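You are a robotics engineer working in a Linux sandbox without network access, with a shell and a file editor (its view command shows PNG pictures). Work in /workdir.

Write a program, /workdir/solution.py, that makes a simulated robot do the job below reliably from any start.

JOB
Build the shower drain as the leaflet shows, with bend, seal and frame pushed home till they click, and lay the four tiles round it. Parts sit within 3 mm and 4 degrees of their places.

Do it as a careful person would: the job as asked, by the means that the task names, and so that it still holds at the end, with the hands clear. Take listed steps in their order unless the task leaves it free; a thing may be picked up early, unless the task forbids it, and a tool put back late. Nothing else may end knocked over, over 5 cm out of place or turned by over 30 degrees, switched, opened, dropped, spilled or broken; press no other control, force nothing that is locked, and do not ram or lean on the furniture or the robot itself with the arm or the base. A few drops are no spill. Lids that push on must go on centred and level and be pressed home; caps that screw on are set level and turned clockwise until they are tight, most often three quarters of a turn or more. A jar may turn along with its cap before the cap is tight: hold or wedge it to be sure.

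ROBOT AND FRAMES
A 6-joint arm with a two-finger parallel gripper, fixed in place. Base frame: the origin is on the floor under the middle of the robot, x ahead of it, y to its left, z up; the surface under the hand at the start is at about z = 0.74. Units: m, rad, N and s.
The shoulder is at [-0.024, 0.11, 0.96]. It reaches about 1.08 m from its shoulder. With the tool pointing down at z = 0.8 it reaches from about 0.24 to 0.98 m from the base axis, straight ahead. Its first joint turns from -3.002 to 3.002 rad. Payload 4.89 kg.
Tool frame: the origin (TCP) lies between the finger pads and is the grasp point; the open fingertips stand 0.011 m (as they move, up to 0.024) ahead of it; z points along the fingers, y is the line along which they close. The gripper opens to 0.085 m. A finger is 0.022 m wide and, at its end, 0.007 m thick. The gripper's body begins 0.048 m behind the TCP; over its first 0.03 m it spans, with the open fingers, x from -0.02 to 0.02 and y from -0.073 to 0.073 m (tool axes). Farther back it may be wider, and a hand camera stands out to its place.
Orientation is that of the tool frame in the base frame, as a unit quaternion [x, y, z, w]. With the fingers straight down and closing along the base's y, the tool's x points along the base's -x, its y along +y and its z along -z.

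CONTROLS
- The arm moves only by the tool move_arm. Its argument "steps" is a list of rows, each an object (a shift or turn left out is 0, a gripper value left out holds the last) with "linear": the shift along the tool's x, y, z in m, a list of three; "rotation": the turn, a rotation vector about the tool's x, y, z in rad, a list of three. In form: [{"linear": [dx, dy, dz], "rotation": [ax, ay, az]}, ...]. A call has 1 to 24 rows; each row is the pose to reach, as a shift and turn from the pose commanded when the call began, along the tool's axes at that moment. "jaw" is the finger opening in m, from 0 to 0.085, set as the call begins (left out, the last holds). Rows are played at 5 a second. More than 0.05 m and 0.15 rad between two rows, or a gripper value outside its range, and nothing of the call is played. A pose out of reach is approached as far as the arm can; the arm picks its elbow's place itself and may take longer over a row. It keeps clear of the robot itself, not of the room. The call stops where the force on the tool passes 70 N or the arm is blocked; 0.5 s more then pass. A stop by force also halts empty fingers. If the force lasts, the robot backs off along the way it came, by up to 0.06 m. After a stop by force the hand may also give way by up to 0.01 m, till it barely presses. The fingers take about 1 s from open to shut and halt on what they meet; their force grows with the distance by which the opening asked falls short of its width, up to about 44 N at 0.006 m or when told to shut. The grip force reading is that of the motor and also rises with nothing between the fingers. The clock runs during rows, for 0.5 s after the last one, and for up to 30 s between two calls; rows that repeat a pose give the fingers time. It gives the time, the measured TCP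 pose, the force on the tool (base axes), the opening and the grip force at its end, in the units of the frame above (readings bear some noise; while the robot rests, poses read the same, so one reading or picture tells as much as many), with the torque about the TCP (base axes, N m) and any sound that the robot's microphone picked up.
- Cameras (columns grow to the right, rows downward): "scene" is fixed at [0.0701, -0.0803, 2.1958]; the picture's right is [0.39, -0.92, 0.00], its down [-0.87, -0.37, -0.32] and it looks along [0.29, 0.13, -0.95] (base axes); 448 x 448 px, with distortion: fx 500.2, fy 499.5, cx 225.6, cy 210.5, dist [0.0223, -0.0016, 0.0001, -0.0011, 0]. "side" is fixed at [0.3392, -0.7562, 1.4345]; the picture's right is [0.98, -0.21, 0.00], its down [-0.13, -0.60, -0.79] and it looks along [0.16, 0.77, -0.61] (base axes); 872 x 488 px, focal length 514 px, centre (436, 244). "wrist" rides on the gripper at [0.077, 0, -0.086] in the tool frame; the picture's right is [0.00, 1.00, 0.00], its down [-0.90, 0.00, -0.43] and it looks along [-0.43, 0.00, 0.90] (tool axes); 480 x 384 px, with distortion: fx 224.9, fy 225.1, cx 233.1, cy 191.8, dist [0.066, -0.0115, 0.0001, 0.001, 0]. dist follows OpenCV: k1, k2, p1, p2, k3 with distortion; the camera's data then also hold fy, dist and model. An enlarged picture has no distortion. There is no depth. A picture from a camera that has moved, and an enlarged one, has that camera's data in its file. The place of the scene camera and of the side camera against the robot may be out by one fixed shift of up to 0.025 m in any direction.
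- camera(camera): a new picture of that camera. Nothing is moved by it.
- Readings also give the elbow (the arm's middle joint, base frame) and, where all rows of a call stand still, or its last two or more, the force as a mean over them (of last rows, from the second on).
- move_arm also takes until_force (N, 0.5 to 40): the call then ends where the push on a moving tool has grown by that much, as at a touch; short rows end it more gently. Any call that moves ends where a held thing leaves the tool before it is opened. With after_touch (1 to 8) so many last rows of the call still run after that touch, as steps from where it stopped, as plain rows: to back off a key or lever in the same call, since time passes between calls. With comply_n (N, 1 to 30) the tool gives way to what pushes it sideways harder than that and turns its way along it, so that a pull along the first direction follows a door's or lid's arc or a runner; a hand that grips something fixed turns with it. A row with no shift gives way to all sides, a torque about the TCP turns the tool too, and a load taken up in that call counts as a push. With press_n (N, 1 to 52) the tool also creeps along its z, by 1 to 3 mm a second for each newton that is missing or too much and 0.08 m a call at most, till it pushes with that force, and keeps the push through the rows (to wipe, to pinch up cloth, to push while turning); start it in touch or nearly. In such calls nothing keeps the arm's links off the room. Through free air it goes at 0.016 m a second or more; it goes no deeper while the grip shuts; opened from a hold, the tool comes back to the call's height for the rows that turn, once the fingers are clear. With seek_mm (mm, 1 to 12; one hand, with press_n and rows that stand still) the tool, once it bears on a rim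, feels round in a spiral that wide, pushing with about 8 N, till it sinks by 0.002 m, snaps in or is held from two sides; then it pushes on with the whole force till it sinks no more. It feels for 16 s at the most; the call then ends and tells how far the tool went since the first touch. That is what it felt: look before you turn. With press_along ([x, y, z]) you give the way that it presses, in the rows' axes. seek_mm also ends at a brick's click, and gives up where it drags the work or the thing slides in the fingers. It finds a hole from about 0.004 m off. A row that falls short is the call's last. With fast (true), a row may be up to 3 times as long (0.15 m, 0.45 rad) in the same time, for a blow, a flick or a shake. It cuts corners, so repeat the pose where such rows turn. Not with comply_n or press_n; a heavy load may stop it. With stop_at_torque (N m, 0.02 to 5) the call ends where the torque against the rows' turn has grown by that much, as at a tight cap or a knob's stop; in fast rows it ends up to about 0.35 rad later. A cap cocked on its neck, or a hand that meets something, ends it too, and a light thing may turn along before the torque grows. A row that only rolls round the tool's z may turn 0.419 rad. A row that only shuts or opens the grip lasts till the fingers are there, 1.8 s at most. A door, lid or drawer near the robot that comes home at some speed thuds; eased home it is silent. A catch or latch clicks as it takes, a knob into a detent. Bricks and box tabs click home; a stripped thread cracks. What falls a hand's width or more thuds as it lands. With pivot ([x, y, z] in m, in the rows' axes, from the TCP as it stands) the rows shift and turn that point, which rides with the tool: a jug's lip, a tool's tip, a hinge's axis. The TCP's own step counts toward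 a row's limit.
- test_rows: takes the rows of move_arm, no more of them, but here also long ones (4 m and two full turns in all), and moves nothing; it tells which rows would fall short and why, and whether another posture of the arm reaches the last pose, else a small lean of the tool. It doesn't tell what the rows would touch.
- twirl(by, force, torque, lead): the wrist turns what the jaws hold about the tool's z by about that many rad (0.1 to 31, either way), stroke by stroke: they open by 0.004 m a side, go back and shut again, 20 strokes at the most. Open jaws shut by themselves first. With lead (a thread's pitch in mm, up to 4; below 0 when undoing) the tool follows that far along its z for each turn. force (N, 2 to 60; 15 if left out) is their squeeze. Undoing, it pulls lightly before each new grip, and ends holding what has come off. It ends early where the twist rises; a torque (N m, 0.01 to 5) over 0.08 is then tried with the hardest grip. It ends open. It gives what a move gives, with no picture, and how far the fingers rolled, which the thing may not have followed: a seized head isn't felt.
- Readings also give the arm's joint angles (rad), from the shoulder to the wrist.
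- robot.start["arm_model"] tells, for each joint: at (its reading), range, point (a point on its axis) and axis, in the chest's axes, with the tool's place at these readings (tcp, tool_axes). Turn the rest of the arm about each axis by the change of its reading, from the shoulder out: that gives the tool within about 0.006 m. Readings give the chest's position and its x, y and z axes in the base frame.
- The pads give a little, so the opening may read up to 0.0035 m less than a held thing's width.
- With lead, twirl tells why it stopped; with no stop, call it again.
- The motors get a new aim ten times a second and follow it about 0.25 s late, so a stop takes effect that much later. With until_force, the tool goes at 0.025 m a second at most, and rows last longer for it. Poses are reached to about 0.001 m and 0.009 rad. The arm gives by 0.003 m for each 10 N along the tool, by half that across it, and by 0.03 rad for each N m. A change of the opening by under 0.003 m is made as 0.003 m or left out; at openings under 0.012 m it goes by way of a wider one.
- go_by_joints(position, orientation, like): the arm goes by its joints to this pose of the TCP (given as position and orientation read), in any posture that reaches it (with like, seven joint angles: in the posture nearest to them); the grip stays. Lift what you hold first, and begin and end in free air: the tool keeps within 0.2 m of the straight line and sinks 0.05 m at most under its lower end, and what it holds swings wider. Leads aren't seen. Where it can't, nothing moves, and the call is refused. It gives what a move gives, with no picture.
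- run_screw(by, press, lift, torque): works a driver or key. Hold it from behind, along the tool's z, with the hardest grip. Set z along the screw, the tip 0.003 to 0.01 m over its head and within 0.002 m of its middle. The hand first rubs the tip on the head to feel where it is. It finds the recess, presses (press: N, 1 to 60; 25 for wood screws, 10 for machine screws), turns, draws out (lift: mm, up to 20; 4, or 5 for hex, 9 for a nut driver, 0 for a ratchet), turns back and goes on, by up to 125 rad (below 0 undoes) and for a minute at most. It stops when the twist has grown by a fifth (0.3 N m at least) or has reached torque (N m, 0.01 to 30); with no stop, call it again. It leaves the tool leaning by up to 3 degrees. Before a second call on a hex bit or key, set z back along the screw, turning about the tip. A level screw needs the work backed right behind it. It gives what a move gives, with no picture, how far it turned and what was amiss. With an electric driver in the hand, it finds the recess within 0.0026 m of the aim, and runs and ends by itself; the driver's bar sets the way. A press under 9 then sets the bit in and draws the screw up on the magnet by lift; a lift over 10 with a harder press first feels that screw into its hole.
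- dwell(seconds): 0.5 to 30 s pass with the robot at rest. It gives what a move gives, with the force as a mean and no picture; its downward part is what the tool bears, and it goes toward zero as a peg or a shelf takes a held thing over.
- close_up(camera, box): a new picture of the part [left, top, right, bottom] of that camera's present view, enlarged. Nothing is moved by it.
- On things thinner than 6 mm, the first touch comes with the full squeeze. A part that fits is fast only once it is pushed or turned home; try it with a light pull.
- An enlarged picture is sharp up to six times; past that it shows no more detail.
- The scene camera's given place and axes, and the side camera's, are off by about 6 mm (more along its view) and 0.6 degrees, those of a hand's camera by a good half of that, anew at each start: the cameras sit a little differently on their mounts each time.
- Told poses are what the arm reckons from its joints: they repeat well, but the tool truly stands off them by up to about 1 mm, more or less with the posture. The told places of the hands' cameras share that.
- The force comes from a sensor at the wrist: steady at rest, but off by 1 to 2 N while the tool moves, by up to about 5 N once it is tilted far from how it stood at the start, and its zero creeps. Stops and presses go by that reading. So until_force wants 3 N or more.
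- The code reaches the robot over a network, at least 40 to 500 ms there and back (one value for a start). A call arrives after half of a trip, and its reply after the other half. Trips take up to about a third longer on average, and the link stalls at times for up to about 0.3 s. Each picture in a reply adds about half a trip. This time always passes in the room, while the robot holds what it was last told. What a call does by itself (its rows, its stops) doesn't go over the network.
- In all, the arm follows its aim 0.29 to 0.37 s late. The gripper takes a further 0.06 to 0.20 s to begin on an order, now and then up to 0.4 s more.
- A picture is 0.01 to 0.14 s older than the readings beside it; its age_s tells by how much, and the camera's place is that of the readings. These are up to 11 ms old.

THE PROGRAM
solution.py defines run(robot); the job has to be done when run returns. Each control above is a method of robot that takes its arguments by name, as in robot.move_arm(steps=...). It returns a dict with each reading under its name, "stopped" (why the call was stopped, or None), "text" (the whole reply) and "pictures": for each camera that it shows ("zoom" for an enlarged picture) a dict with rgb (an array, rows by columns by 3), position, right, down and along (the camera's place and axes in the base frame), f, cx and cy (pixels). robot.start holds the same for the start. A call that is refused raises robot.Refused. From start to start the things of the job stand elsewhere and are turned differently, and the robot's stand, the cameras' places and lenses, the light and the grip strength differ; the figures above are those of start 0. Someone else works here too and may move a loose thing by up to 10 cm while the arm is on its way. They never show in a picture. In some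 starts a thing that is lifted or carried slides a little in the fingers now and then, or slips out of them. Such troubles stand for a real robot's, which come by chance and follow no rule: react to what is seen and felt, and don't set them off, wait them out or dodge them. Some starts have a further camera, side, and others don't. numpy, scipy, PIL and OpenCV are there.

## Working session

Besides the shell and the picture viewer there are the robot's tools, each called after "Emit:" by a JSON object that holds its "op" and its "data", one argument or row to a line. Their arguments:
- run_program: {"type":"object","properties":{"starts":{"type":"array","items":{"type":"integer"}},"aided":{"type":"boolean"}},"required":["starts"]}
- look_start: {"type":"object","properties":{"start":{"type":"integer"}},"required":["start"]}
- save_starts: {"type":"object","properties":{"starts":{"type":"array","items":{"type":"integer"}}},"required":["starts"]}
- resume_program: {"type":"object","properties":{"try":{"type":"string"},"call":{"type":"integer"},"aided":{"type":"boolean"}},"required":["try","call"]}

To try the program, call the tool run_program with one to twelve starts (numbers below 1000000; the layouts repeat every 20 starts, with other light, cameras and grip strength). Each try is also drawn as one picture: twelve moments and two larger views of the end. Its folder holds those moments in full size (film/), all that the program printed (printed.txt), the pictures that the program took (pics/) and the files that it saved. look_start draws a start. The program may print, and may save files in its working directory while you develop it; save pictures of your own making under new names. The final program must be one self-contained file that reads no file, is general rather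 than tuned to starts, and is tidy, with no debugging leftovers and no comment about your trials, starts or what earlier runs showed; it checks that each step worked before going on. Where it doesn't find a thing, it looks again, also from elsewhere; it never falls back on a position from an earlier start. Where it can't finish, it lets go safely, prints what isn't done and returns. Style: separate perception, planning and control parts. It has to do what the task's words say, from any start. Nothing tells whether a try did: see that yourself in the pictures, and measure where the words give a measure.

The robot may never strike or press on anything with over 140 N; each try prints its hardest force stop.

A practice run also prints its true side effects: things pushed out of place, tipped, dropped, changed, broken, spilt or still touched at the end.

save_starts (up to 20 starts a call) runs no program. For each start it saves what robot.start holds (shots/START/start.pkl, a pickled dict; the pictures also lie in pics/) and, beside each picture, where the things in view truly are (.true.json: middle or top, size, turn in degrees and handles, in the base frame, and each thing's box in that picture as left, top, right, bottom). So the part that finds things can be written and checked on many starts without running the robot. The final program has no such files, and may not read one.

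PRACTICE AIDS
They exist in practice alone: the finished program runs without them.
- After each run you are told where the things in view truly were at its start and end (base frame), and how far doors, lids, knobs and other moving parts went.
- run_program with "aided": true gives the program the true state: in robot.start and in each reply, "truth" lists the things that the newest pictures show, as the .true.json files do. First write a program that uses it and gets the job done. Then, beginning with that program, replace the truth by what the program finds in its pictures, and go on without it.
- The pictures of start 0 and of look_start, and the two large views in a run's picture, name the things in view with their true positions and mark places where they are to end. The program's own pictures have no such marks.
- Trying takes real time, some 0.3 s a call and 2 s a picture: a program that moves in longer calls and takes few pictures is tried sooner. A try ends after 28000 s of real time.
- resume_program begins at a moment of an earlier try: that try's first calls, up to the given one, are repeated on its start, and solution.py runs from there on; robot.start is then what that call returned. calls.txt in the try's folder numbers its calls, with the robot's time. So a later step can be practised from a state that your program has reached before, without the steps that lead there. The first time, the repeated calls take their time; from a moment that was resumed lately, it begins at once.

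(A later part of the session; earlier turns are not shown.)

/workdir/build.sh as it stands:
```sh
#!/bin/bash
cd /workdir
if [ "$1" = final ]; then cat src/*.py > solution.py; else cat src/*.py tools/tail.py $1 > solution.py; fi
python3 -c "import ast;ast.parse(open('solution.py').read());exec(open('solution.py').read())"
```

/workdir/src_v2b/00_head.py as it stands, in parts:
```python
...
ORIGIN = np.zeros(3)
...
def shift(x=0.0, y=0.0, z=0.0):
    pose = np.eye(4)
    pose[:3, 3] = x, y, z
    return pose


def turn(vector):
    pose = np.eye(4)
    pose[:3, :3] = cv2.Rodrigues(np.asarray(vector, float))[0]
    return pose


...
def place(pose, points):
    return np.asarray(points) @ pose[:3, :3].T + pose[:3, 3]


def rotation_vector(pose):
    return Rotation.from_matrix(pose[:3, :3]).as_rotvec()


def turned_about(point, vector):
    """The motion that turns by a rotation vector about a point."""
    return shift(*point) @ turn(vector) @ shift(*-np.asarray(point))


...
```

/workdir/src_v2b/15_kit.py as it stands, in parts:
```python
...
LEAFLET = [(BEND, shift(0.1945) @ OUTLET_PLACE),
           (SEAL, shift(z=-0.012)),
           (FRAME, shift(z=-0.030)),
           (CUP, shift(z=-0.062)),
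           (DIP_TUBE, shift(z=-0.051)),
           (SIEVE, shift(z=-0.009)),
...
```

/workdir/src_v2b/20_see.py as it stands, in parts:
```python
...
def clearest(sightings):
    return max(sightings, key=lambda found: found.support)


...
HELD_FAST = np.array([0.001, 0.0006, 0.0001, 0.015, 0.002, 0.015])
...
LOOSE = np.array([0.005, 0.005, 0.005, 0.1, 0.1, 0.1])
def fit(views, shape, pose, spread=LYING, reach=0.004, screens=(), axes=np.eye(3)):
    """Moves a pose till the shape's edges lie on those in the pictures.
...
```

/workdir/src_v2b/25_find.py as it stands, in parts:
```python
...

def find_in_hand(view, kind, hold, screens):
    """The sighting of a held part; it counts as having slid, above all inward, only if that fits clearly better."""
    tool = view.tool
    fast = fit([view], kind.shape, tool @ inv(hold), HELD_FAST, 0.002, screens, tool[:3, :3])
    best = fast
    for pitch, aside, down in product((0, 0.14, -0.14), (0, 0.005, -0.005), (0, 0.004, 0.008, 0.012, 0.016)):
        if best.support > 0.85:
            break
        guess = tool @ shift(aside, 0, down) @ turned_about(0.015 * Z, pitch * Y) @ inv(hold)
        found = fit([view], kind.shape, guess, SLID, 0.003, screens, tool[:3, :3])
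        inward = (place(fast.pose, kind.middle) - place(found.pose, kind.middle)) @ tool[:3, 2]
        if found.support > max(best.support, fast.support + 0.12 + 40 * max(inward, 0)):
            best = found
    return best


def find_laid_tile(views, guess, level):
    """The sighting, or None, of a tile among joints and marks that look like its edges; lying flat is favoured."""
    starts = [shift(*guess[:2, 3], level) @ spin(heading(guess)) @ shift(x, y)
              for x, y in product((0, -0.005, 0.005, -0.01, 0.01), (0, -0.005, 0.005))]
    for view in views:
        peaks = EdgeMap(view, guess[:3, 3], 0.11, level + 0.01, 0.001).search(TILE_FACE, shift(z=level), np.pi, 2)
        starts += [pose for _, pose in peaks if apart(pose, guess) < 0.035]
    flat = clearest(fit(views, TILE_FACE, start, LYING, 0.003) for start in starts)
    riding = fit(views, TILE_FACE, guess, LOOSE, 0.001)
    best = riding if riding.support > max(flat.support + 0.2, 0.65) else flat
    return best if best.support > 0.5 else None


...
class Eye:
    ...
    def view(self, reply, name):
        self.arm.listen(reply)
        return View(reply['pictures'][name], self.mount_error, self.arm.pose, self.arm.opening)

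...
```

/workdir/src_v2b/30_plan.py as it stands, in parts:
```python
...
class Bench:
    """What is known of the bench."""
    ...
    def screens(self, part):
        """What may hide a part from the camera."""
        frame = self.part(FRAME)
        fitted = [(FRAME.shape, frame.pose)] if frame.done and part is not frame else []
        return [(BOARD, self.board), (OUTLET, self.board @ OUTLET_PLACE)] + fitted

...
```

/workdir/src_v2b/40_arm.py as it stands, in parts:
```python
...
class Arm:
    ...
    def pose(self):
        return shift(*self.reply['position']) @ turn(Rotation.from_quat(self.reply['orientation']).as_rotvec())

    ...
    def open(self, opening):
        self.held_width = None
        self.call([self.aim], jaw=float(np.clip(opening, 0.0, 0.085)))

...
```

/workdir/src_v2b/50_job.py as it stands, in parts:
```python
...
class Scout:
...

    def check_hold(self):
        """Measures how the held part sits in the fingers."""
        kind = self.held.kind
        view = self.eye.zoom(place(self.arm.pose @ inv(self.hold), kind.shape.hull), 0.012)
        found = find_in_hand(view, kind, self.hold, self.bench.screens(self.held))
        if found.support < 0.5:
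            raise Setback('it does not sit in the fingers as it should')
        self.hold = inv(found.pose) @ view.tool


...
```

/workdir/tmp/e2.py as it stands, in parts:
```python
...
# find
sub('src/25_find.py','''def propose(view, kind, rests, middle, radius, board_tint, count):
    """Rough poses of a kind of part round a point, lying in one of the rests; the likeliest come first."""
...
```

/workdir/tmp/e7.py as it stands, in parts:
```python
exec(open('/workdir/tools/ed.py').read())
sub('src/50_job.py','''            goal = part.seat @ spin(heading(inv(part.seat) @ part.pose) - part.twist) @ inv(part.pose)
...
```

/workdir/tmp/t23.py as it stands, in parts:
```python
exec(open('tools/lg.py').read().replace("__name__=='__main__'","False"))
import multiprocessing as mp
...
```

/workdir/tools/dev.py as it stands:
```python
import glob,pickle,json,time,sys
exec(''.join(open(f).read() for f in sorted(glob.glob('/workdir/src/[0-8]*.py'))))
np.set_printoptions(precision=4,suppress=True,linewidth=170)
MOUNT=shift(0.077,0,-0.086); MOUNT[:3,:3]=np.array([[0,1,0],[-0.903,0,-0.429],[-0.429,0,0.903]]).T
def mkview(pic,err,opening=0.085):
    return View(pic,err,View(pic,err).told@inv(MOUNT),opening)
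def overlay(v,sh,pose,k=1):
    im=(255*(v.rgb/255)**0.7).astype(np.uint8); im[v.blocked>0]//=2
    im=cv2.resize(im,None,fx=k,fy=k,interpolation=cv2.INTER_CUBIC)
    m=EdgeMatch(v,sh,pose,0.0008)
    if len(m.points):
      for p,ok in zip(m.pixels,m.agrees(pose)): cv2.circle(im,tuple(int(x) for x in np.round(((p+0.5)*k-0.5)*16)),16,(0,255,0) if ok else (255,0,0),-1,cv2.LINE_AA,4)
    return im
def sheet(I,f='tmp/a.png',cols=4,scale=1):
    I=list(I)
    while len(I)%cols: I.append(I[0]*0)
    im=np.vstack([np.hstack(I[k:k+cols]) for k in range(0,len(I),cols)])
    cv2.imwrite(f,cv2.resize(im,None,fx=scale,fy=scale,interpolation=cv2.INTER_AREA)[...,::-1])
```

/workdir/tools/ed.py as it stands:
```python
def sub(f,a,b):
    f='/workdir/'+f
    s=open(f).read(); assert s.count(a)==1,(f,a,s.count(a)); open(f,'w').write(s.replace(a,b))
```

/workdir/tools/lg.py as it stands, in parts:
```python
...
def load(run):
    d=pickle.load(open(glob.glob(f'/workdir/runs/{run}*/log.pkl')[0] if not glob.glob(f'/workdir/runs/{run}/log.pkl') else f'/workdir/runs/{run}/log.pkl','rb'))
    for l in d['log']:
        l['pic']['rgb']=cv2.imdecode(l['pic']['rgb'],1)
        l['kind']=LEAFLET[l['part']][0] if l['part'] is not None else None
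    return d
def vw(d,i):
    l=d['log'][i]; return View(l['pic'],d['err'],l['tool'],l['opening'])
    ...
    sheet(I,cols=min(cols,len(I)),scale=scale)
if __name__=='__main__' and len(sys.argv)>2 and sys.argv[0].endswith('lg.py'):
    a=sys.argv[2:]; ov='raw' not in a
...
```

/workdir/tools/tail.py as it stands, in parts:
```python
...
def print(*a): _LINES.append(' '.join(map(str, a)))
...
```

View /workdir/tmp/a.png

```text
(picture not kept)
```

```bash
cd /workdir && cat > tmp/t26.py <<'E'
exec(open('tools/lg.py').read().replace("__name__=='__main__'","False"))
import multiprocessing as mp
def one(f):
    run=f.split('/')[1]; d=pickle.load(open(f,'rb')); out=[]; rng=np.random.default_rng(0)
    for i,l in enumerate(d['log']):
        if l['who']=='check_hold' and l['held']==sys.argv[1]:
            l['pic']['rgb']=cv2.imdecode(l['pic']['rgb'],1); v=vw(d,i); T=v.tool; p0=T@inv(l['hold']); kind=LEAFLET[l['part']][0]
            best=clearest(fit([v],kind.shape,T@shift(*rng.normal(0,.001,3))@turn(rng.normal(0,.03,3))@inv(l['hold']),LOOSE,0.002,(),T[:3,:3]) for _ in range(25))
            m=inv(T)@best.pose@l['hold']
            out.append(f"{run} {i} {best.support:.2f} at pinch {((place(m,0.015*Z)-0.015*Z)*1000).round(1)} rot {np.degrees(rotation_vector(m)).round(1)} side {np.sign(inv(l['hold'])[1,3])} cur {find_in_hand(v,kind,l['hold'],()).support:.2f} err {(d['err']*1000).round(1)}")
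    return out
with mp.Pool(2) as p: print('\n'.join(sum(p.map(one,sorted(glob.glob('runs/024*/log.pkl'))),[])))
E
export OMP_NUM_THREADS=1 OPENBLAS_NUM_THREADS=1; time python3 tmp/t26.py frame; grep -h "frame" runs/024_start128/log.txt | grep -v take_stock | cut -c1-220
```

```text
024_start120 35 0.82 at pinch [0.  0.5 2.4] rot [ 3.   0.3 -0.2] side 1.0 cur 0.81 err [-1.1 -0.  -1.7  3.1 -1.8  1.2]
024_start121 35 0.88 at pinch [-0.1 -0.7 -0.2] rot [-0.2 -0.  -0.3] side -1.0 cur 0.87 err [ 1.7  0.5  0.5 -6.8  4.3  0.2]
024_start122 33 0.86 at pinch [0.1 0.9 0.1] rot [-0.   0.2 -0.4] side -1.0 cur 0.86 err [ 0.2 -2.4  1.  -4.3 -2.6  2.7]
024_start123 38 0.81 at pinch [-1.2  0.1  0.9] rot [-4.6  0.4 -0.6] side -1.0 cur 0.57 err [ 1.1 -1.8  0.6 -2.1  2.  -2.3]
024_start124 34 0.91 at pinch [-1.7  0.1 -0.4] rot [ 0.3 -0.2 -0.4] side 1.0 cur 0.90 err [-0.8  1.4 -3.4  0.9 -3.2  0.2]
024_start125 33 0.85 at pinch [-0.6 -1.4 -0.6] rot [-0.3  0.1 -0.8] side -1.0 cur 0.67 err [0.7 1.7 1.1 1.1 2.1 8.3]
024_start127 52 0.82 at pinch [-0.  -1.2 -0.4] rot [-0.4  0.2 -0.3] side -1.0 cur 0.83 err [-2.8 -0.8 -2.9 -3.7 -3.3  0.3]
024_start128 42 0.85 at pinch [-0.6 -1.7 -0.1] rot [ 0.   0.1 -0.7] side -1.0 cur 0.45 err [ 0.5  0.4 -8.  -2.4  9.3 -4.6]
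024_start128 44 0.84 at pinch [-0.3 -1.4 -0.4] rot [-0.2  0.  -0.6] side -1.0 cur 0.61 err [ 0.5  0.4 -8.  -2.4  9.3 -4.6]
024_start129 76 0.81 at pinch [ 0.9 -0.6 -0.3] rot [0.2 0.1 0.3] side 1.0 cur 0.81 err [-4.1 -3.5  4.4  0.1  2.   3.7]
024_start130 35 0.88 at pinch [1.  0.3 0.3] rot [-0.1 -0.2 -0.1] side 1.0 cur 0.87 err [ 3.1  3.9 -6.5  2.5 -2.5 -8. ]
 281.2 #135 p41 look_closely frame 0.93 (411.3 -135.0 760.8 h73.3 t0.0) [0.93, 0.93] [([0.411, -0.134, 0.76], -107.0, 0)]
 290.2 #139 p41 grasp frame  fits cost 0.59 lean 0 roll 0.34 w23.8
 296.3 #143 p42 check_hold frame moved [0. 0. 0.] [-0. -0.  0.] [0.59, 0.54, 0.52] w23.8 [0.6725 0.126  0.8691] [([0.673, 0.126, 0.868], -89.0, 0)]
frame: it does not sit in the fingers as it should
 313.1 #147 p42 set_aside frame  (340.5 -280.1 741.1 h29.9 t0.0) False
 316.6 #150 p43 look_closely frame 0.89 (340.8 -281.8 760.9 h30.6 t0.0) [0.89, 0.89] [([0.341, -0.281, 0.76], -150.0, 0)]
 326.4 #154 p43 grasp frame  fits cost 0.57 lean 0 roll -0.01 w23.8
 332.9 #158 p44 check_hold frame moved [-1.1 -0.8  1.3] [-0.7  0.  -0.8] [0.61, 0.54, 0.53] w23.8 [0.674  0.1251 0.8682] [([0.673, 0.125, 0.869], -89.0, 0)]
 352.4 #167 p46 measure frame 0.81 OFF [ 0.1 -0.2  1.1] tw-3.6 t0.6 [0.82, 0.82, 0.82] [([0.68, 0.127, 0.813], -94.0, 0)]
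 396.0 #183 p48 measure frame 0.69 OFF [-0.   0.2  1.2] tw0.0 t0.8 [0.7, 0.7, 0.69] [([0.68, 0.127, 0.813], -90.0, 0)]
 420.0 #195 p50 measure frame 0.86 OFF [ 0.   0.2 -0.4] tw-0.1 t0.3 [0.86, 0.86] [([0.68, 0.127, 0.812], -90.0, 0)]
real	0m32.326s
user	1m1.040s
sys	0m0.509s
```

```bash
cd /workdir && python3 - <<'E'
exec(open('tools/ed.py').read())
sub('src/25_find.py','''    fast = fit([view], kind.shape, tool @ inv(hold), HELD_FAST, 0.002, screens, tool[:3, :3])
    best = fast
    for pitch, aside, down in product((0, 0.14, -0.14), (0, 0.005, -0.005), (0, 0.004, 0.008, 0.012, 0.016)):
        if best.support > 0.85:
            break
        guess = tool @ shift(aside, 0, down) @ turned_about(0.015 * Z, pitch * Y) @ inv(hold)
''','''    best = fast = clearest(fit([view], kind.shape, tool @ shift(y=y) @ inv(hold), HELD_FAST, 0.002, screens, tool[:3, :3])
                           for y in (0, 0.0013, -0.0013))
    swings = (ORIGIN, 0.07 * X, -0.07 * X, 0.14 * Y, -0.14 * Y)
    for aside, swing, down in product((0, 0.005, -0.005), swings, (0, 0.004, 0.008, 0.012, 0.016)):
        if best.support > 0.85:
            break
        guess = tool @ shift(aside, 0, down) @ turned_about(0.015 * Z, swing) @ inv(hold)
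''')
E
cat > tmp/t27.py <<'E'
exec(open('tools/lg.py').read().replace("__name__=='__main__'","False"))
import multiprocessing as mp, re
s=open('src_v2b/25_find.py').read(); exec(s[s.index('def find_in_hand'):s.index('def find_laid_tile')].replace('def find_in_hand','def old_find'))
def one(f):
    run=f.split('/')[1]; d=pickle.load(open(f,'rb')); out=[]
    for i,l in enumerate(d['log']):
        if l['who']=='check_hold':
            l['pic']['rgb']=cv2.imdecode(l['pic']['rgb'],1); v=vw(d,i); T=v.tool; kind=LEAFLET[l['part']][0]
            b=Bench(d['board'],d['tint'])
            for p,pose,dn in zip(b.parts,l['poses'],l['done']): p.pose=pose; p.done=dn
            sc=b.screens(b.parts[l['part']])
            a,n=old_find(v,kind,l['hold'],sc),find_in_hand(v,kind,l['hold'],sc)
            def desc(f):
                m=inv(T)@f.pose@l['hold']; return f"{f.support:.2f} {((place(m,0.015*Z)-0.015*Z)*1000).round(1)} {np.degrees(rotation_vector(m)).round(1)}"
            tt=[t['centre'] for t in l['truth'] or [] if all(w in t['name'] for w in kind.name.split()) and 'rest' not in t['name']]
            e=[min(((place(f.pose,kind.middle)-t)*1000 for t in tt),key=norm).round(1) for f in(a,n)] if tt else ''
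            dd=norm(place(a.pose-n.pose,kind.shape.points),axis=1).max()
            out.append((dd,f"{run} {i} {kind.name} {desc(a)} -> {desc(n)} err {e[0] if tt else ''}{e[1] if tt else ''}",n.support))
    return out
with mp.Pool(2) as p: R=sum(p.map(one,sorted(glob.glob('runs/02[24]*/log.pkl'))),[])
print(len(R)); print('\n'.join(re.sub(' +',' ',r[1]) for r in R if r[0]>0.0006 or r[2]<0.7))
E
export OMP_NUM_THREADS=1 OPENBLAS_NUM_THREADS=1; time python3 tmp/t27.py
```

```text
221
022_start12 57 blue tile 0.95 [ 0.3 -0.7 1.2] [0.1 1. 0.1] -> 0.91 [ 0.3 -1. 0. ] [0. 0. 0.4] err [-0.5 1. -1.1][-0.8 1. 0.1]
022_start13 29 seal 0.90 [ 1.1 0.6 -2.2] [ 0.2 0.2 -0. ] -> 0.80 [0.4 1.5 0.5] [-0.9 -0. 0. ] err [-0.3 -0.9 -0.7][-1.3 -0.1 -2.7]
022_start13 75 white tile 0.78 [ 1.2 -0.1 0.2] [ 0.1 0.1 -0. ] -> 0.79 [ 1.2 -0.3 -0.3] [-3.9 -0.1 -0.1] err [-0.1 0.3 -0.6][-0.1 0.3 -0. ]
022_start14 55 blue tile 0.86 [-0.9 -0.9 3.7] [ 0.1 0.7 -0. ] -> 0.96 [-0.8 -1.9 -0. ] [-0. 0. 0.1] err [-0.7 0.7 -3.5][-1.7 0.7 0.3]
022_start15 52 grate 0.86 [ 0.6 -0. -0. ] [0.1 0. 0.1] -> 0.96 [-1. 0. -0.] [0.2 0. 0. ] err [-1.6 0.2 0.8][-0. 0.3 0.8]
022_start16 57 blue tile 0.81 [-0.4 -0.1 0. ] [0. 0. 0.] -> 0.94 [-0.1 0.2 0.3] [ 3.9 -0.6 0.2] err [ 0.1 -0.2 0.6][0.2 0.1 0.4]
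022_start17 35 frame 0.77 [-0.3 -0.2 0.4] [-0.7 0. -0.4] -> 0.84 [-0.1 -0.5 -0.1] [ 0.2 -0. -0.2] err [-0. -0.3 0.8][-0.1 -0.7 0.7]
022_start17 69 white tile 0.86 [-0.4 -0.7 -1.8] [0.6 4.4 0.6] -> 1.00 [-0.1 -1.7 -0. ] [0.1 0. 0.1] err [-0.2 0.5 2.4][-0.3 -0.5 0.6]
024_start120 35 frame 0.81 [0. 0.1 2.4] [ 2.7 0.4 -0.3] -> 0.91 [0.5 0.1 0.6] [4. 0. 0.] err [-0.1 0.2 0.5][-0.2 -0.1 1.6]
024_start120 65 blue tile 0.90 [-0.5 -0.1 0. ] [ 0. -0. 0.] -> 0.95 [-0.5 -1.1 -0. ] [-0. 0. 0.3] err [-0.6 -0.1 1. ][-1.7 -0.1 1.1]
024_start122 45 dip tube 0.97 [-0.7 1.7 0.9] [-0.2 -0.2 0. ] -> 0.93 [-0.1 1.7 0. ] [ 0.1 0. -0. ] err [0.2 0.6 0.7][-0.3 0.7 1.6]
024_start122 69 white tile 0.88 [0.1 0.6 1.7] [-0.2 0.2 0.1] -> 0.95 [0.2 1. 0. ] [ 0. -0. -0.] err [ 0.5 0.3 -0.2][0.4 0.8 1.5]
024_start123 38 frame 0.57 [-1.4 -0.2 1.2] [-2.1 0.2 0.2] -> 0.81 [-1.2 0.1 0.9] [-4.6 0.4 -0.6] err [ 0.4 -1.2 2. ][ 1.2 -0.9 0.7]
024_start124 52 grate 0.87 [ 0.5 0.3 -0. ] [0. 0. 0.] -> 0.98 [-1.1 0.3 -0. ] [ 0.1 0. -0. ] err [-0.9 -0.4 0.5][ 0.7 -0.4 0.5]
024_start125 33 frame 0.67 [-0.2 -1. -1.3] [-2.4 1.3 -1.1] -> 0.85 [-0.8 -1.5 0. ] [ 0.1 0. -0.7] err [ 0.8 -0.2 0.5][ 1.4 -1.2 0.8]
024_start127 37 bend 0.77 [-0.2 0.1 0.1] [ 0. -0.8 0.1] -> 0.78 [-0.2 -0.4 0.1] [ 3.9 -0.8 -0. ] err [ 0.3 -0.6 0.6][ 0.3 -0.7 -0.6]
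024_start127 74 blue tile 0.90 [-1.1 -1.1 0.3] [0.3 0.2 0.2] -> 0.95 [-0.5 -1.2 0. ] [0. 0. 0.3] err [0.3 0. 0.5][ 0.3 -0.6 0.9]
024_start127 79 blue tile 0.97 [-0.2 -0.7 -0.5] [0.2 1.2 0.3] -> 1.00 [-0.2 -1. 0. ] [0. 0. 0.1] err [-0.1 0.4 1.1][-0.3 0.4 0.6]
024_start128 42 frame 0.45 [-0.6 0.3 -0.1] [-0.2 0. -0.7] -> 0.85 [-0.7 -1.7 0.1] [ 0.1 0. -0.6] err [0.5 0.4 1.1][ 0.6 -1.7 1.1]
024_start128 44 frame 0.61 [-0.6 -0.9 0.8] [-0.7 0. -0.8] -> 0.79 [-0.3 -1.5 -0.4] [-0.6 0. -0.7] err [ 1. 0.1 -0.8][ 0.6 -0.5 0.5]
024_start129 65 bend 0.70 [-1. -0.9 -0.2] [ 0.4 0. -0.3] -> 0.70 [-1. -0.9 -0.2] [ 0.4 0. -0.3] err [-0. 0.1 -0.9][-0. 0.1 -0.9]
024_start129 66 bend 0.82 [-1. 0.4 0.6] [-0. -1.6 0.2] -> 0.84 [-1. -0.1 0.5] [ 3.9 -1.7 0.2] err [ 0.3 -1.1 -0.6][ 0.3 -1.1 -1.7]
024_start130 25 bend 0.63 [-0.2 -0. -0. ] [ 0. 0. -0.2] -> 0.63 [-0.2 -0. -0. ] [ 0. 0. -0.2] err [-0.5 -2.3 -3. ][-0.5 -2.3 -3. ]
real	5m32.870s
user	8m56.751s
sys	0m15.445s
```

```bash
cd /workdir && python3 - <<'E'
exec(open('tools/ed.py').read())
sub('src/25_find.py','''    tool = view.tool
    best = fast = clearest(fit([view], kind.shape, tool @ shift(y=y) @ inv(hold), HELD_FAST, 0.002, screens, tool[:3, :3])
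                           for y in (0, 0.0013, -0.0013))
    swings = (ORIGIN, 0.07 * X, -0.07 * X, 0.14 * Y, -0.14 * Y)
''','''    tool, held = view.tool, inv(hold)
    best = fast = clearest(fit([view], kind.shape, tool @ shift(y=y) @ held, HELD_FAST, 0.002, screens, tool[:3, :3])
                           for y in (0, 0.0013, -0.0013))
    droop = [0.07 * np.sign(held[1, 3]) * X] if abs(held[1, 3]) > 0.025 else []  # a ring held by its wall
    swings = [ORIGIN, *droop, 0.14 * Y, -0.14 * Y]
''')
sub('src/25_find.py','turned_about(0.015 * Z, swing) @ inv(hold)','turned_about(0.015 * Z, swing) @ held')
E
bash build.sh; sed -n '/#76 /,/measure bend/p' runs/024_start130/log.txt | cut -c1-200
```

```text
 168.8 #76 p24 check_hold bend moved [-1.1 -0.5  4.9] [-0.1  2.7 -0.4] [0.71, 0.65, 0.64] w49.6 [ 0.6473 -0.2278  0.8751] [([0.648, -0.226, 0.878], 91.0, 94)]
 180.4 #80 p25 check_hold bend moved [-0.2  0.1 -0. ] [ 0.   0.  -0.2] [0.75, 0.71, 0.69] w49.6 [ 0.6475 -0.2343  0.776 ] [([0.648, -0.232, 0.779], 92.0, 92)]
 188.6   #82 feel [0.6314, -0.1993, 0.7874] F[0.2, -1.2, -0.5] w49.6/47  row 4: touch
 190.8   #83 feel [0.6304, -0.1913, 0.7835] F[-2.3, 1.2, -3.4] w49.6/47  row 7: touch
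 192.6   #84 feel [0.6303, -0.1915, 0.7839] F[-0.5, 0.3, -0.9] w49.6/47  row 5: touch
 194.9   #85 feel [0.6303, -0.1866, 0.7834] F[-1.1, -0.7, -0.5] w49.6/47  row 8: touch
 198.6   #86 push_bend_home [0.6304, -0.1602, 0.7843] F[-4.0, -43.4, -4.1] w49.6/46 snap 
 209.1 #94 p27 measure bend 0.93 OFF [-0.8 -0.2 -0.2] tw-0.1 t0.6 [0.93, 0.41] [([0.647, -0.199, 0.776], 171.0, 90)]
```

Emit:
{"op": "run_program", "data": {
  "starts": [126,131,132,133,134,135,136,137,138,139],
  "aided": true
}}

```text
start 126: the program ran to its end; ended at 665 s after 370 calls; force stops 0; side effects: none; picture: runs/025_start126/film.png
truly, at the start (base frame, m): trap cup middle [0.686, -0.251, 0.772], turned 55.0 degrees; dip tube middle [0.706, -0.476, 0.761], turned -140.0 degrees; hair sieve middle [0.782, -0.282, 0.746], turned -168.0 degrees; drain grate middle [0.553, -0.475, 0.76], turned -116.0 degrees; blue floor tile middle [0.642, 0.402, 0.745], turned 4.0 degrees; white floor tile middle [0.713, 0.17, 0.745], turned -180.0 degrees; blue floor tile middle [0.481, 0.107, 0.745], turned 19.0 degrees; white floor tile middle [0.572, 0.301, 0.745], turned -3.0 degrees; waste bend middle [0.559, 0.525, 0.765], turned 16.0 degrees; lip seal middle [0.458, -0.023, 0.746], turned -137.0 degrees; drain frame middle [0.458, -0.247, 0.76], turned 164.0 degrees
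truly, at the end (base frame, m): trap cup middle [0.73, -0.023, 0.793], turned 69.0 degrees; dip tube middle [0.73, -0.023, 0.792], turned -110.0 degrees; hair sieve middle [0.731, -0.023, 0.819], turned -152.0 degrees; drain grate middle [0.731, -0.024, 0.83], turned -91.0 degrees; blue floor tile middle [0.652, 0.003, 0.827], turned -90.0 degrees; white floor tile middle [0.756, 0.055, 0.827], turned 180.0 degrees; blue floor tile middle [0.808, -0.049, 0.827], turned 90.0 degrees; white floor tile middle [0.704, -0.102, 0.827], turned 0.0 degrees; waste bend middle [0.747, -0.199, 0.776], turned 6.0 degrees; lip seal middle [0.73, -0.023, 0.816], turned -138.0 degrees; drain frame middle [0.73, -0.023, 0.812], turned 179.0 degrees; shower drain leaflet middle [0.988, -0.056, 0.873], turned -97.0 degrees
truly, parts that move: panel lift winch crank turns from 0 (shut) to 4320 (open) degrees: -0 at the start, -0 to -0 on the way, -0 at the end
The drain is built and the tiles are laid.

start 131: the program ran to its end; ended at 579 s after 326 calls; force stops 0; side effects: none; picture: runs/025_start131/film.png
truly, at the start (base frame, m): trap cup middle [0.538, -0.34, 0.772], turned -35.0 degrees; dip tube middle [0.827, -0.398, 0.761], turned -118.0 degrees; hair sieve middle [0.777, -0.294, 0.746], turned 119.0 degrees; drain grate middle [0.671, -0.431, 0.76], turned -91.0 degrees; blue floor tile middle [0.667, 0.443, 0.745], turned 4.0 degrees; white floor tile middle [0.692, 0.269, 0.745], turned 177.0 degrees; blue floor tile middle [0.478, 0.174, 0.745], turned -136.0 degrees; white floor tile middle [0.61, 0.358, 0.745], turned -2.0 degrees; waste bend middle [0.511, 0.502, 0.765], turned 31.0 degrees; lip seal middle [0.638, -0.219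, 0.746], turned -65.0 degrees; drain frame middle [0.509, -0.039, 0.76], turned -169.0 degrees
truly, at the end (base frame, m): trap cup middle [0.73, 0.028, 0.793], turned 9.0 degrees; dip tube middle [0.73, 0.028, 0.792], turned -87.0 degrees; hair sieve middle [0.73, 0.027, 0.819], turned 149.0 degrees; drain grate middle [0.73, 0.027, 0.83], turned -91.0 degrees; blue floor tile middle [0.652, 0.053, 0.827], turned -90.0 degrees; white floor tile middle [0.703, -0.051, 0.827], turned 180.0 degrees; blue floor tile middle [0.808, 0.001, 0.827], turned -90.0 degrees; white floor tile middle [0.757, 0.106, 0.827], turned 0.0 degrees; waste bend middle [0.748, -0.149, 0.776], turned 176.0 degrees; lip seal middle [0.73, 0.027, 0.816], turned -53.0 degrees; drain frame middle [0.73, 0.027, 0.812], turned 179.0 degrees; shower drain leaflet middle [0.983, -0.096, 0.873], turned -93.0 degrees
truly, parts that move: panel lift winch crank turns from 0 (shut) to 4320 (open) degrees: -0 at the start, -0 to -0 on the way, -0 at the end
The drain is built and the tiles are laid.

start 132: the program ran to its end; ended at 817 s after 400 calls; force stops 0; side effects: none; picture: runs/025_start132/film.png
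truly, at the start (base frame, m): trap cup middle [0.661, -0.324, 0.772], turned -7.0 degrees; dip tube middle [0.709, -0.42, 0.761], turned -46.0 degrees; hair sieve middle [0.64, -0.226, 0.746], turned -4.0 degrees; drain grate middle [0.555, -0.452, 0.76], turned -88.0 degrees; blue floor tile middle [0.746, 0.341, 0.745], turned 89.0 degrees; white floor tile middle [0.573, 0.292, 0.745], turned 28.0 degrees; blue floor tile middle [0.418, 0.125, 0.745], turned 176.0 degrees; white floor tile middle [0.595, 0.159, 0.745], turned -161.0 degrees; waste bend middle [0.642, 0.5, 0.765], turned 68.0 degrees; lip seal middle [0.42, -0.123, 0.746], turned -3.0 degrees; drain frame middle [0.535, -0.335, 0.76], turned -90.0 degrees
truly, at the end (base frame, m): trap cup middle [0.68, -0.023, 0.793], turned 20.0 degrees; dip tube middle [0.68, -0.023, 0.792], turned -16.0 degrees; hair sieve middle [0.68, -0.023, 0.819], turned 11.0 degrees; drain grate middle [0.68, -0.024, 0.83], turned -90.0 degrees; blue floor tile middle [0.602, 0.004, 0.827], turned 90.0 degrees; white floor tile middle [0.653, -0.101, 0.827], turned 0.0 degrees; blue floor tile middle [0.759, -0.05, 0.827], turned 90.0 degrees; white floor tile middle [0.706, 0.055, 0.827], turned -180.0 degrees; waste bend middle [0.698, -0.199, 0.776], turned 176.0 degrees; lip seal middle [0.68, -0.023, 0.816], turned 17.0 degrees; drain frame middle [0.68, -0.023, 0.812], turned 0.0 degrees; shower drain leaflet middle [0.951, -0.039, 0.873], turned -93.0 degrees
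truly, parts that move: panel lift winch crank turns from 0 (shut) to 4320 (open) degrees: -0 at the start, -0 to -0 on the way, -0 at the end
The drain is built and the tiles are laid.

start 133: the program ran to its end; ended at 637 s after 354 calls; force stops 0; side effects: none; picture: runs/025_start133/film.png
truly, at the start (base frame, m): trap cup middle [0.854, -0.287, 0.772], turned 97.0 degrees; dip tube middle [0.746, -0.509, 0.761], turned 67.0 degrees; hair sieve middle [0.753, -0.223, 0.746], turned -155.0 degrees; drain grate middle [0.499, -0.337, 0.76], turned -107.0 degrees; blue floor tile middle [0.64, 0.357, 0.745], turned -9.0 degrees; white floor tile middle [0.657, 0.25, 0.745], turned 6.0 degrees; blue floor tile middle [0.523, 0.09, 0.745], turned -29.0 degrees; white floor tile middle [0.812, 0.275, 0.745], turned -105.0 degrees; waste bend middle [0.659, 0.485, 0.765], turned 28.0 degrees; lip seal middle [0.55, -0.032, 0.746], turned -97.0 degrees; drain frame middle [0.506, -0.167, 0.76], turned -57.0 degrees
truly, at the end (base frame, m): trap cup middle [0.78, -0.023, 0.792], turned 119.0 degrees; dip tube middle [0.781, -0.023, 0.792], turned 104.0 degrees; hair sieve middle [0.781, -0.023, 0.819], turned -140.0 degrees; drain grate middle [0.781, -0.024, 0.83], turned -90.0 degrees; blue floor tile middle [0.702, 0.004, 0.827], turned -90.0 degrees; white floor tile middle [0.753, -0.101, 0.827], turned 0.0 degrees; blue floor tile middle [0.858, -0.05, 0.827], turned -90.0 degrees; white floor tile middle [0.806, 0.056, 0.827], turned 0.0 degrees; waste bend middle [0.798, -0.199, 0.776], turned 2.0 degrees; lip seal middle [0.78, -0.023, 0.816], turned -100.0 degrees; drain frame middle [0.78, -0.023, 0.812], turned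 0.0 degrees; shower drain leaflet middle [1.045, 0.004, 0.873], turned -92.0 degrees
truly, parts that move: panel lift winch crank turns from 0 (shut) to 4320 (open) degrees: -0 at the start, -0 to -0 on the way, -0 at the end
The drain is built and the tiles are laid.

start 134: the program ran to its end; ended at 535 s after 323 calls; force stops 0; side effects: none; picture: runs/025_start134/film.png
truly, at the start (base frame, m): trap cup middle [0.678, -0.33, 0.772], turned 97.0 degrees; dip tube middle [0.367, -0.263, 0.761], turned -82.0 degrees; hair sieve middle [0.746, -0.228, 0.746], turned -92.0 degrees; drain grate middle [0.496, -0.476, 0.76], turned -75.0 degrees; blue floor tile middle [0.361, 0.362, 0.745], turned -123.0 degrees; white floor tile middle [0.494, 0.227, 0.745], turned 11.0 degrees; blue floor tile middle [0.374, 0.113, 0.745], turned -8.0 degrees; white floor tile middle [0.633, 0.199, 0.745], turned -95.0 degrees; waste bend middle [0.545, 0.441, 0.765], turned 81.0 degrees; lip seal middle [0.419, -0.009, 0.746], turned -1.0 degrees; drain frame middle [0.535, -0.277, 0.76], turned -21.0 degrees; shower drain leaflet middle [0.898, 0.102, 0.873], turned -88.0 degrees
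truly, at the end (base frame, m): trap cup middle [0.63, -0.024, 0.793], turned 126.0 degrees; dip tube middle [0.63, -0.024, 0.792], turned -34.0 degrees; hair sieve middle [0.63, -0.023, 0.819], turned -77.0 degrees; drain grate middle [0.631, -0.024, 0.83], turned -91.0 degrees; blue floor tile middle [0.708, -0.05, 0.827], turned 90.0 degrees; white floor tile middle [0.604, -0.102, 0.827], turned 0.0 degrees; blue floor tile middle [0.552, 0.003, 0.827], turned -90.0 degrees; white floor tile middle [0.657, 0.055, 0.827], turned 0.0 degrees; waste bend middle [0.647, -0.199, 0.776], turned 11.0 degrees; lip seal middle [0.63, -0.023, 0.816], turned -2.0 degrees; drain frame middle [0.63, -0.023, 0.812], turned -1.0 degrees; shower drain leaflet middle [0.898, 0.102, 0.873], turned -88.0 degrees
truly, parts that move: panel lift winch crank turns from 0 (shut) to 4320 (open) degrees: -0 at the start, -0 to -0 on the way, -0 at the end
The drain is built and the tiles are laid.

start 135: the program ran to its end; ended at 903 s after 427 calls; force stops 0; side effects: none; picture: runs/025_start135/film.png
truly, at the start (base frame, m): trap cup middle [0.606, -0.334, 0.772], turned -7.0 degrees; dip tube middle [0.824, -0.448, 0.761], turned -172.0 degrees; hair sieve middle [0.81, -0.293, 0.746], turned -84.0 degrees; drain grate middle [0.608, -0.444, 0.76], turned -103.0 degrees; blue floor tile middle [0.491, 0.403, 0.745], turned -177.0 degrees; white floor tile middle [0.728, 0.173, 0.745], turned 23.0 degrees; blue floor tile middle [0.52, 0.199, 0.745], turned -19.0 degrees; white floor tile middle [0.613, 0.311, 0.745], turned -18.0 degrees; waste bend middle [0.643, 0.497, 0.765], turned 39.0 degrees; lip seal middle [0.493, -0.232, 0.746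], turned 65.0 degrees; drain frame middle [0.47, -0.026, 0.76], turned 127.0 degrees
truly, at the end (base frame, m): trap cup middle [0.73, -0.022, 0.793], turned 19.0 degrees; dip tube middle [0.73, -0.023, 0.792], turned 106.0 degrees; hair sieve middle [0.73, -0.023, 0.819], turned -69.0 degrees; drain grate middle [0.73, -0.023, 0.83], turned -88.0 degrees; blue floor tile middle [0.809, -0.05, 0.827], turned 90.0 degrees; white floor tile middle [0.757, 0.056, 0.827], turned 0.0 degrees; blue floor tile middle [0.651, 0.004, 0.827], turned -90.0 degrees; white floor tile middle [0.703, -0.101, 0.827], turned 0.0 degrees; waste bend middle [0.748, -0.199, 0.776], turned 125.0 degrees; lip seal middle [0.73, -0.023, 0.816], turned 93.0 degrees; drain frame middle [0.73, -0.023, 0.812], turned -178.0 degrees; shower drain leaflet middle [0.986, 0.006, 0.873], turned -88.0 degrees
truly, parts that move: panel lift winch crank turns from 0 (shut) to 4320 (open) degrees: -0 at the start, -0 to -0 on the way, -0 at the end
The drain is built and the tiles are laid.

start 136: the program ran to its end; ended at 672 s after 352 calls; force stops 0; side effects: none; picture: runs/025_start136/film.png
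truly, at the start (base frame, m): trap cup middle [0.818, -0.129, 0.772], turned -6.0 degrees; dip tube middle [0.664, -0.248, 0.761], turned -172.0 degrees; hair sieve middle [0.408, -0.267, 0.746], turned 61.0 degrees; drain grate middle [0.606, -0.38, 0.76], turned -111.0 degrees; blue floor tile middle [0.527, 0.494, 0.745], turned -2.0 degrees; white floor tile middle [0.621, 0.283, 0.745], turned 24.0 degrees; blue floor tile middle [0.502, 0.127, 0.745], turned -129.0 degrees; white floor tile middle [0.563, 0.399, 0.745], turned -178.0 degrees; waste bend middle [0.736, 0.549, 0.765], turned 40.0 degrees; lip seal middle [0.505, -0.078, 0.746], turned 52.0 degrees; drain frame middle [0.659, -0.129, 0.76], turned -91.0 degrees
truly, at the end (base frame, m): trap cup middle [0.73, 0.077, 0.793], turned 14.0 degrees; dip tube middle [0.73, 0.077, 0.792], turned -141.0 degrees; hair sieve middle [0.73, 0.077, 0.819], turned 106.0 degrees; drain grate middle [0.731, 0.076, 0.83], turned -88.0 degrees; blue floor tile middle [0.809, 0.05, 0.827], turned -90.0 degrees; white floor tile middle [0.704, -0.002, 0.827], turned 0.0 degrees; blue floor tile middle [0.651, 0.104, 0.827], turned -90.0 degrees; white floor tile middle [0.757, 0.156, 0.827], turned -180.0 degrees; waste bend middle [0.748, -0.099, 0.776], turned 12.0 degrees; lip seal middle [0.73, 0.077, 0.816], turned 76.0 degrees; drain frame middle [0.73, 0.077, 0.812], turned -88.0 degrees; shower drain leaflet middle [0.993, 0.089, 0.873], turned -86.0 degrees
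truly, parts that move: panel lift winch crank turns from 0 (shut) to 4320 (open) degrees: -0 at the start, -0 to -0 on the way, -0 at the end
The drain is built and the tiles are laid.

start 137: the program ran to its end; ended at 622 s after 352 calls; force stops 0; side effects: none; picture: runs/025_start137/film.png
truly, at the start (base frame, m): trap cup middle [0.626, -0.397, 0.772], turned 31.0 degrees; dip tube middle [0.708, -0.162, 0.761], turned -4.0 degrees; hair sieve middle [0.391, -0.267, 0.746], turned -118.0 degrees; drain grate middle [0.473, -0.441, 0.76], turned -66.0 degrees; blue floor tile middle [0.432, 0.457, 0.745], turned 180.0 degrees; white floor tile middle [0.512, 0.27, 0.745], turned 6.0 degrees; blue floor tile middle [0.336, 0.029, 0.745], turned -174.0 degrees; white floor tile middle [0.451, 0.371, 0.745], turned -2.0 degrees; waste bend middle [0.503, 0.572, 0.765], turned 35.0 degrees; lip seal middle [0.374, -0.063, 0.746], turned -2.0 degrees; drain frame middle [0.542, -0.275, 0.76], turned 175.0 degrees; shower drain leaflet middle [0.884, -0.011, 0.873], turned -91.0 degrees
truly, at the end (base frame, m): trap cup middle [0.63, 0.027, 0.792], turned 60.0 degrees; dip tube middle [0.63, 0.028, 0.792], turned 5.0 degrees; hair sieve middle [0.631, 0.027, 0.819], turned -73.0 degrees; drain grate middle [0.631, 0.027, 0.83], turned -90.0 degrees; blue floor tile middle [0.709, 0.001, 0.827], turned 90.0 degrees; white floor tile middle [0.657, 0.105, 0.827], turned 0.0 degrees; blue floor tile middle [0.552, 0.053, 0.827], turned -90.0 degrees; white floor tile middle [0.604, -0.052, 0.827], turned 0.0 degrees; waste bend middle [0.648, -0.149, 0.776], turned 179.0 degrees; lip seal middle [0.63, 0.027, 0.816], turned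 21.0 degrees; drain frame middle [0.63, 0.027, 0.812], turned 180.0 degrees; shower drain leaflet middle [0.884, -0.011, 0.873], turned -91.0 degrees
truly, parts that move: panel lift winch crank turns from 0 (shut) to 4320 (open) degrees: -0 at the start, -0 to -0 on the way, -0 at the end
The drain is built and the tiles are laid.

start 138: the program ran to its end; ended at 632 s after 348 calls; force stops 0; side effects: none; picture: runs/025_start138/film.png
truly, at the start (base frame, m): trap cup middle [0.517, -0.136, 0.772], turned -47.0 degrees; dip tube middle [0.711, -0.368, 0.761], turned 80.0 degrees; hair sieve middle [0.835, -0.282, 0.746], turned 38.0 degrees; drain grate middle [0.63, -0.499, 0.76], turned -88.0 degrees; blue floor tile middle [0.412, 0.458, 0.745], turned -85.0 degrees; white floor tile middle [0.55, 0.187, 0.745], turned -23.0 degrees; blue floor tile middle [0.761, 0.253, 0.745], turned 92.0 degrees; white floor tile middle [0.534, 0.323, 0.745], turned 11.0 degrees; waste bend middle [0.566, 0.513, 0.765], turned 71.0 degrees; lip seal middle [0.511, 0.003, 0.746], turned -88.0 degrees; drain frame middle [0.567, -0.324, 0.76], turned -96.0 degrees
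truly, at the end (base frame, m): trap cup middle [0.73, -0.023, 0.793], turned -20.0 degrees; dip tube middle [0.731, -0.023, 0.792], turned 112.0 degrees; hair sieve middle [0.73, -0.023, 0.819], turned 54.0 degrees; drain grate middle [0.731, -0.023, 0.83], turned -92.0 degrees; blue floor tile middle [0.809, -0.049, 0.827], turned -90.0 degrees; white floor tile middle [0.757, 0.056, 0.827], turned 0.0 degrees; blue floor tile middle [0.651, 0.003, 0.827], turned 90.0 degrees; white floor tile middle [0.704, -0.102, 0.827], turned 0.0 degrees; waste bend middle [0.748, -0.199, 0.776], turned 177.0 degrees; lip seal middle [0.73, -0.023, 0.816], turned -89.0 degrees; drain frame middle [0.73, -0.023, 0.812], turned -92.0 degrees; shower drain leaflet middle [1.008, 0.053, 0.873], turned -92.0 degrees
truly, parts that move: panel lift winch crank turns from 0 (shut) to 4320 (open) degrees: -0 at the start, -0 to -0 on the way, -0 at the end
The drain is built and the tiles are laid.

start 139: the program ran to its end; ended at 738 s after 360 calls; force stops 0; side effects: none; picture: runs/025_start139/film.png
truly, at the start (base frame, m): trap cup middle [0.827, -0.196, 0.772], turned -143.0 degrees; dip tube middle [0.474, -0.123, 0.761], turned 122.0 degrees; hair sieve middle [0.705, -0.358, 0.746], turned 98.0 degrees; drain grate middle [0.548, -0.345, 0.76], turned -106.0 degrees; blue floor tile middle [0.837, 0.476, 0.745], turned 179.0 degrees; white floor tile middle [0.671, 0.294, 0.745], turned -1.0 degrees; blue floor tile middle [0.589, 0.19, 0.745], turned 33.0 degrees; white floor tile middle [0.652, 0.401, 0.745], turned 1.0 degrees; waste bend middle [0.591, 0.55, 0.765], turned 77.0 degrees; lip seal middle [0.537, 0.001, 0.746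], turned 159.0 degrees; drain frame middle [0.666, -0.182, 0.76], turned -78.0 degrees
truly, at the end (base frame, m): trap cup middle [0.78, 0.028, 0.793], turned -133.0 degrees; dip tube middle [0.78, 0.027, 0.792], turned 148.0 degrees; hair sieve middle [0.78, 0.027, 0.819], turned 127.0 degrees; drain grate middle [0.781, 0.027, 0.83], turned -89.0 degrees; blue floor tile middle [0.702, 0.054, 0.827], turned 90.0 degrees; white floor tile middle [0.753, -0.051, 0.827], turned 0.0 degrees; blue floor tile middle [0.858, 0.001, 0.827], turned 90.0 degrees; white floor tile middle [0.807, 0.106, 0.827], turned 0.0 degrees; waste bend middle [0.798, -0.149, 0.776], turned 179.0 degrees; lip seal middle [0.78, 0.027, 0.816], turned 159.0 degrees; drain frame middle [0.78, 0.027, 0.812], turned 1.0 degrees; shower drain leaflet middle [1.03, 0.006, 0.873], turned -90.0 degrees
truly, parts that move: panel lift winch crank turns from 0 (shut) to 4320 (open) degrees: -0 at the start, -0 to -0 on the way, -0 at the end
The drain is built and the tiles are laid.
```

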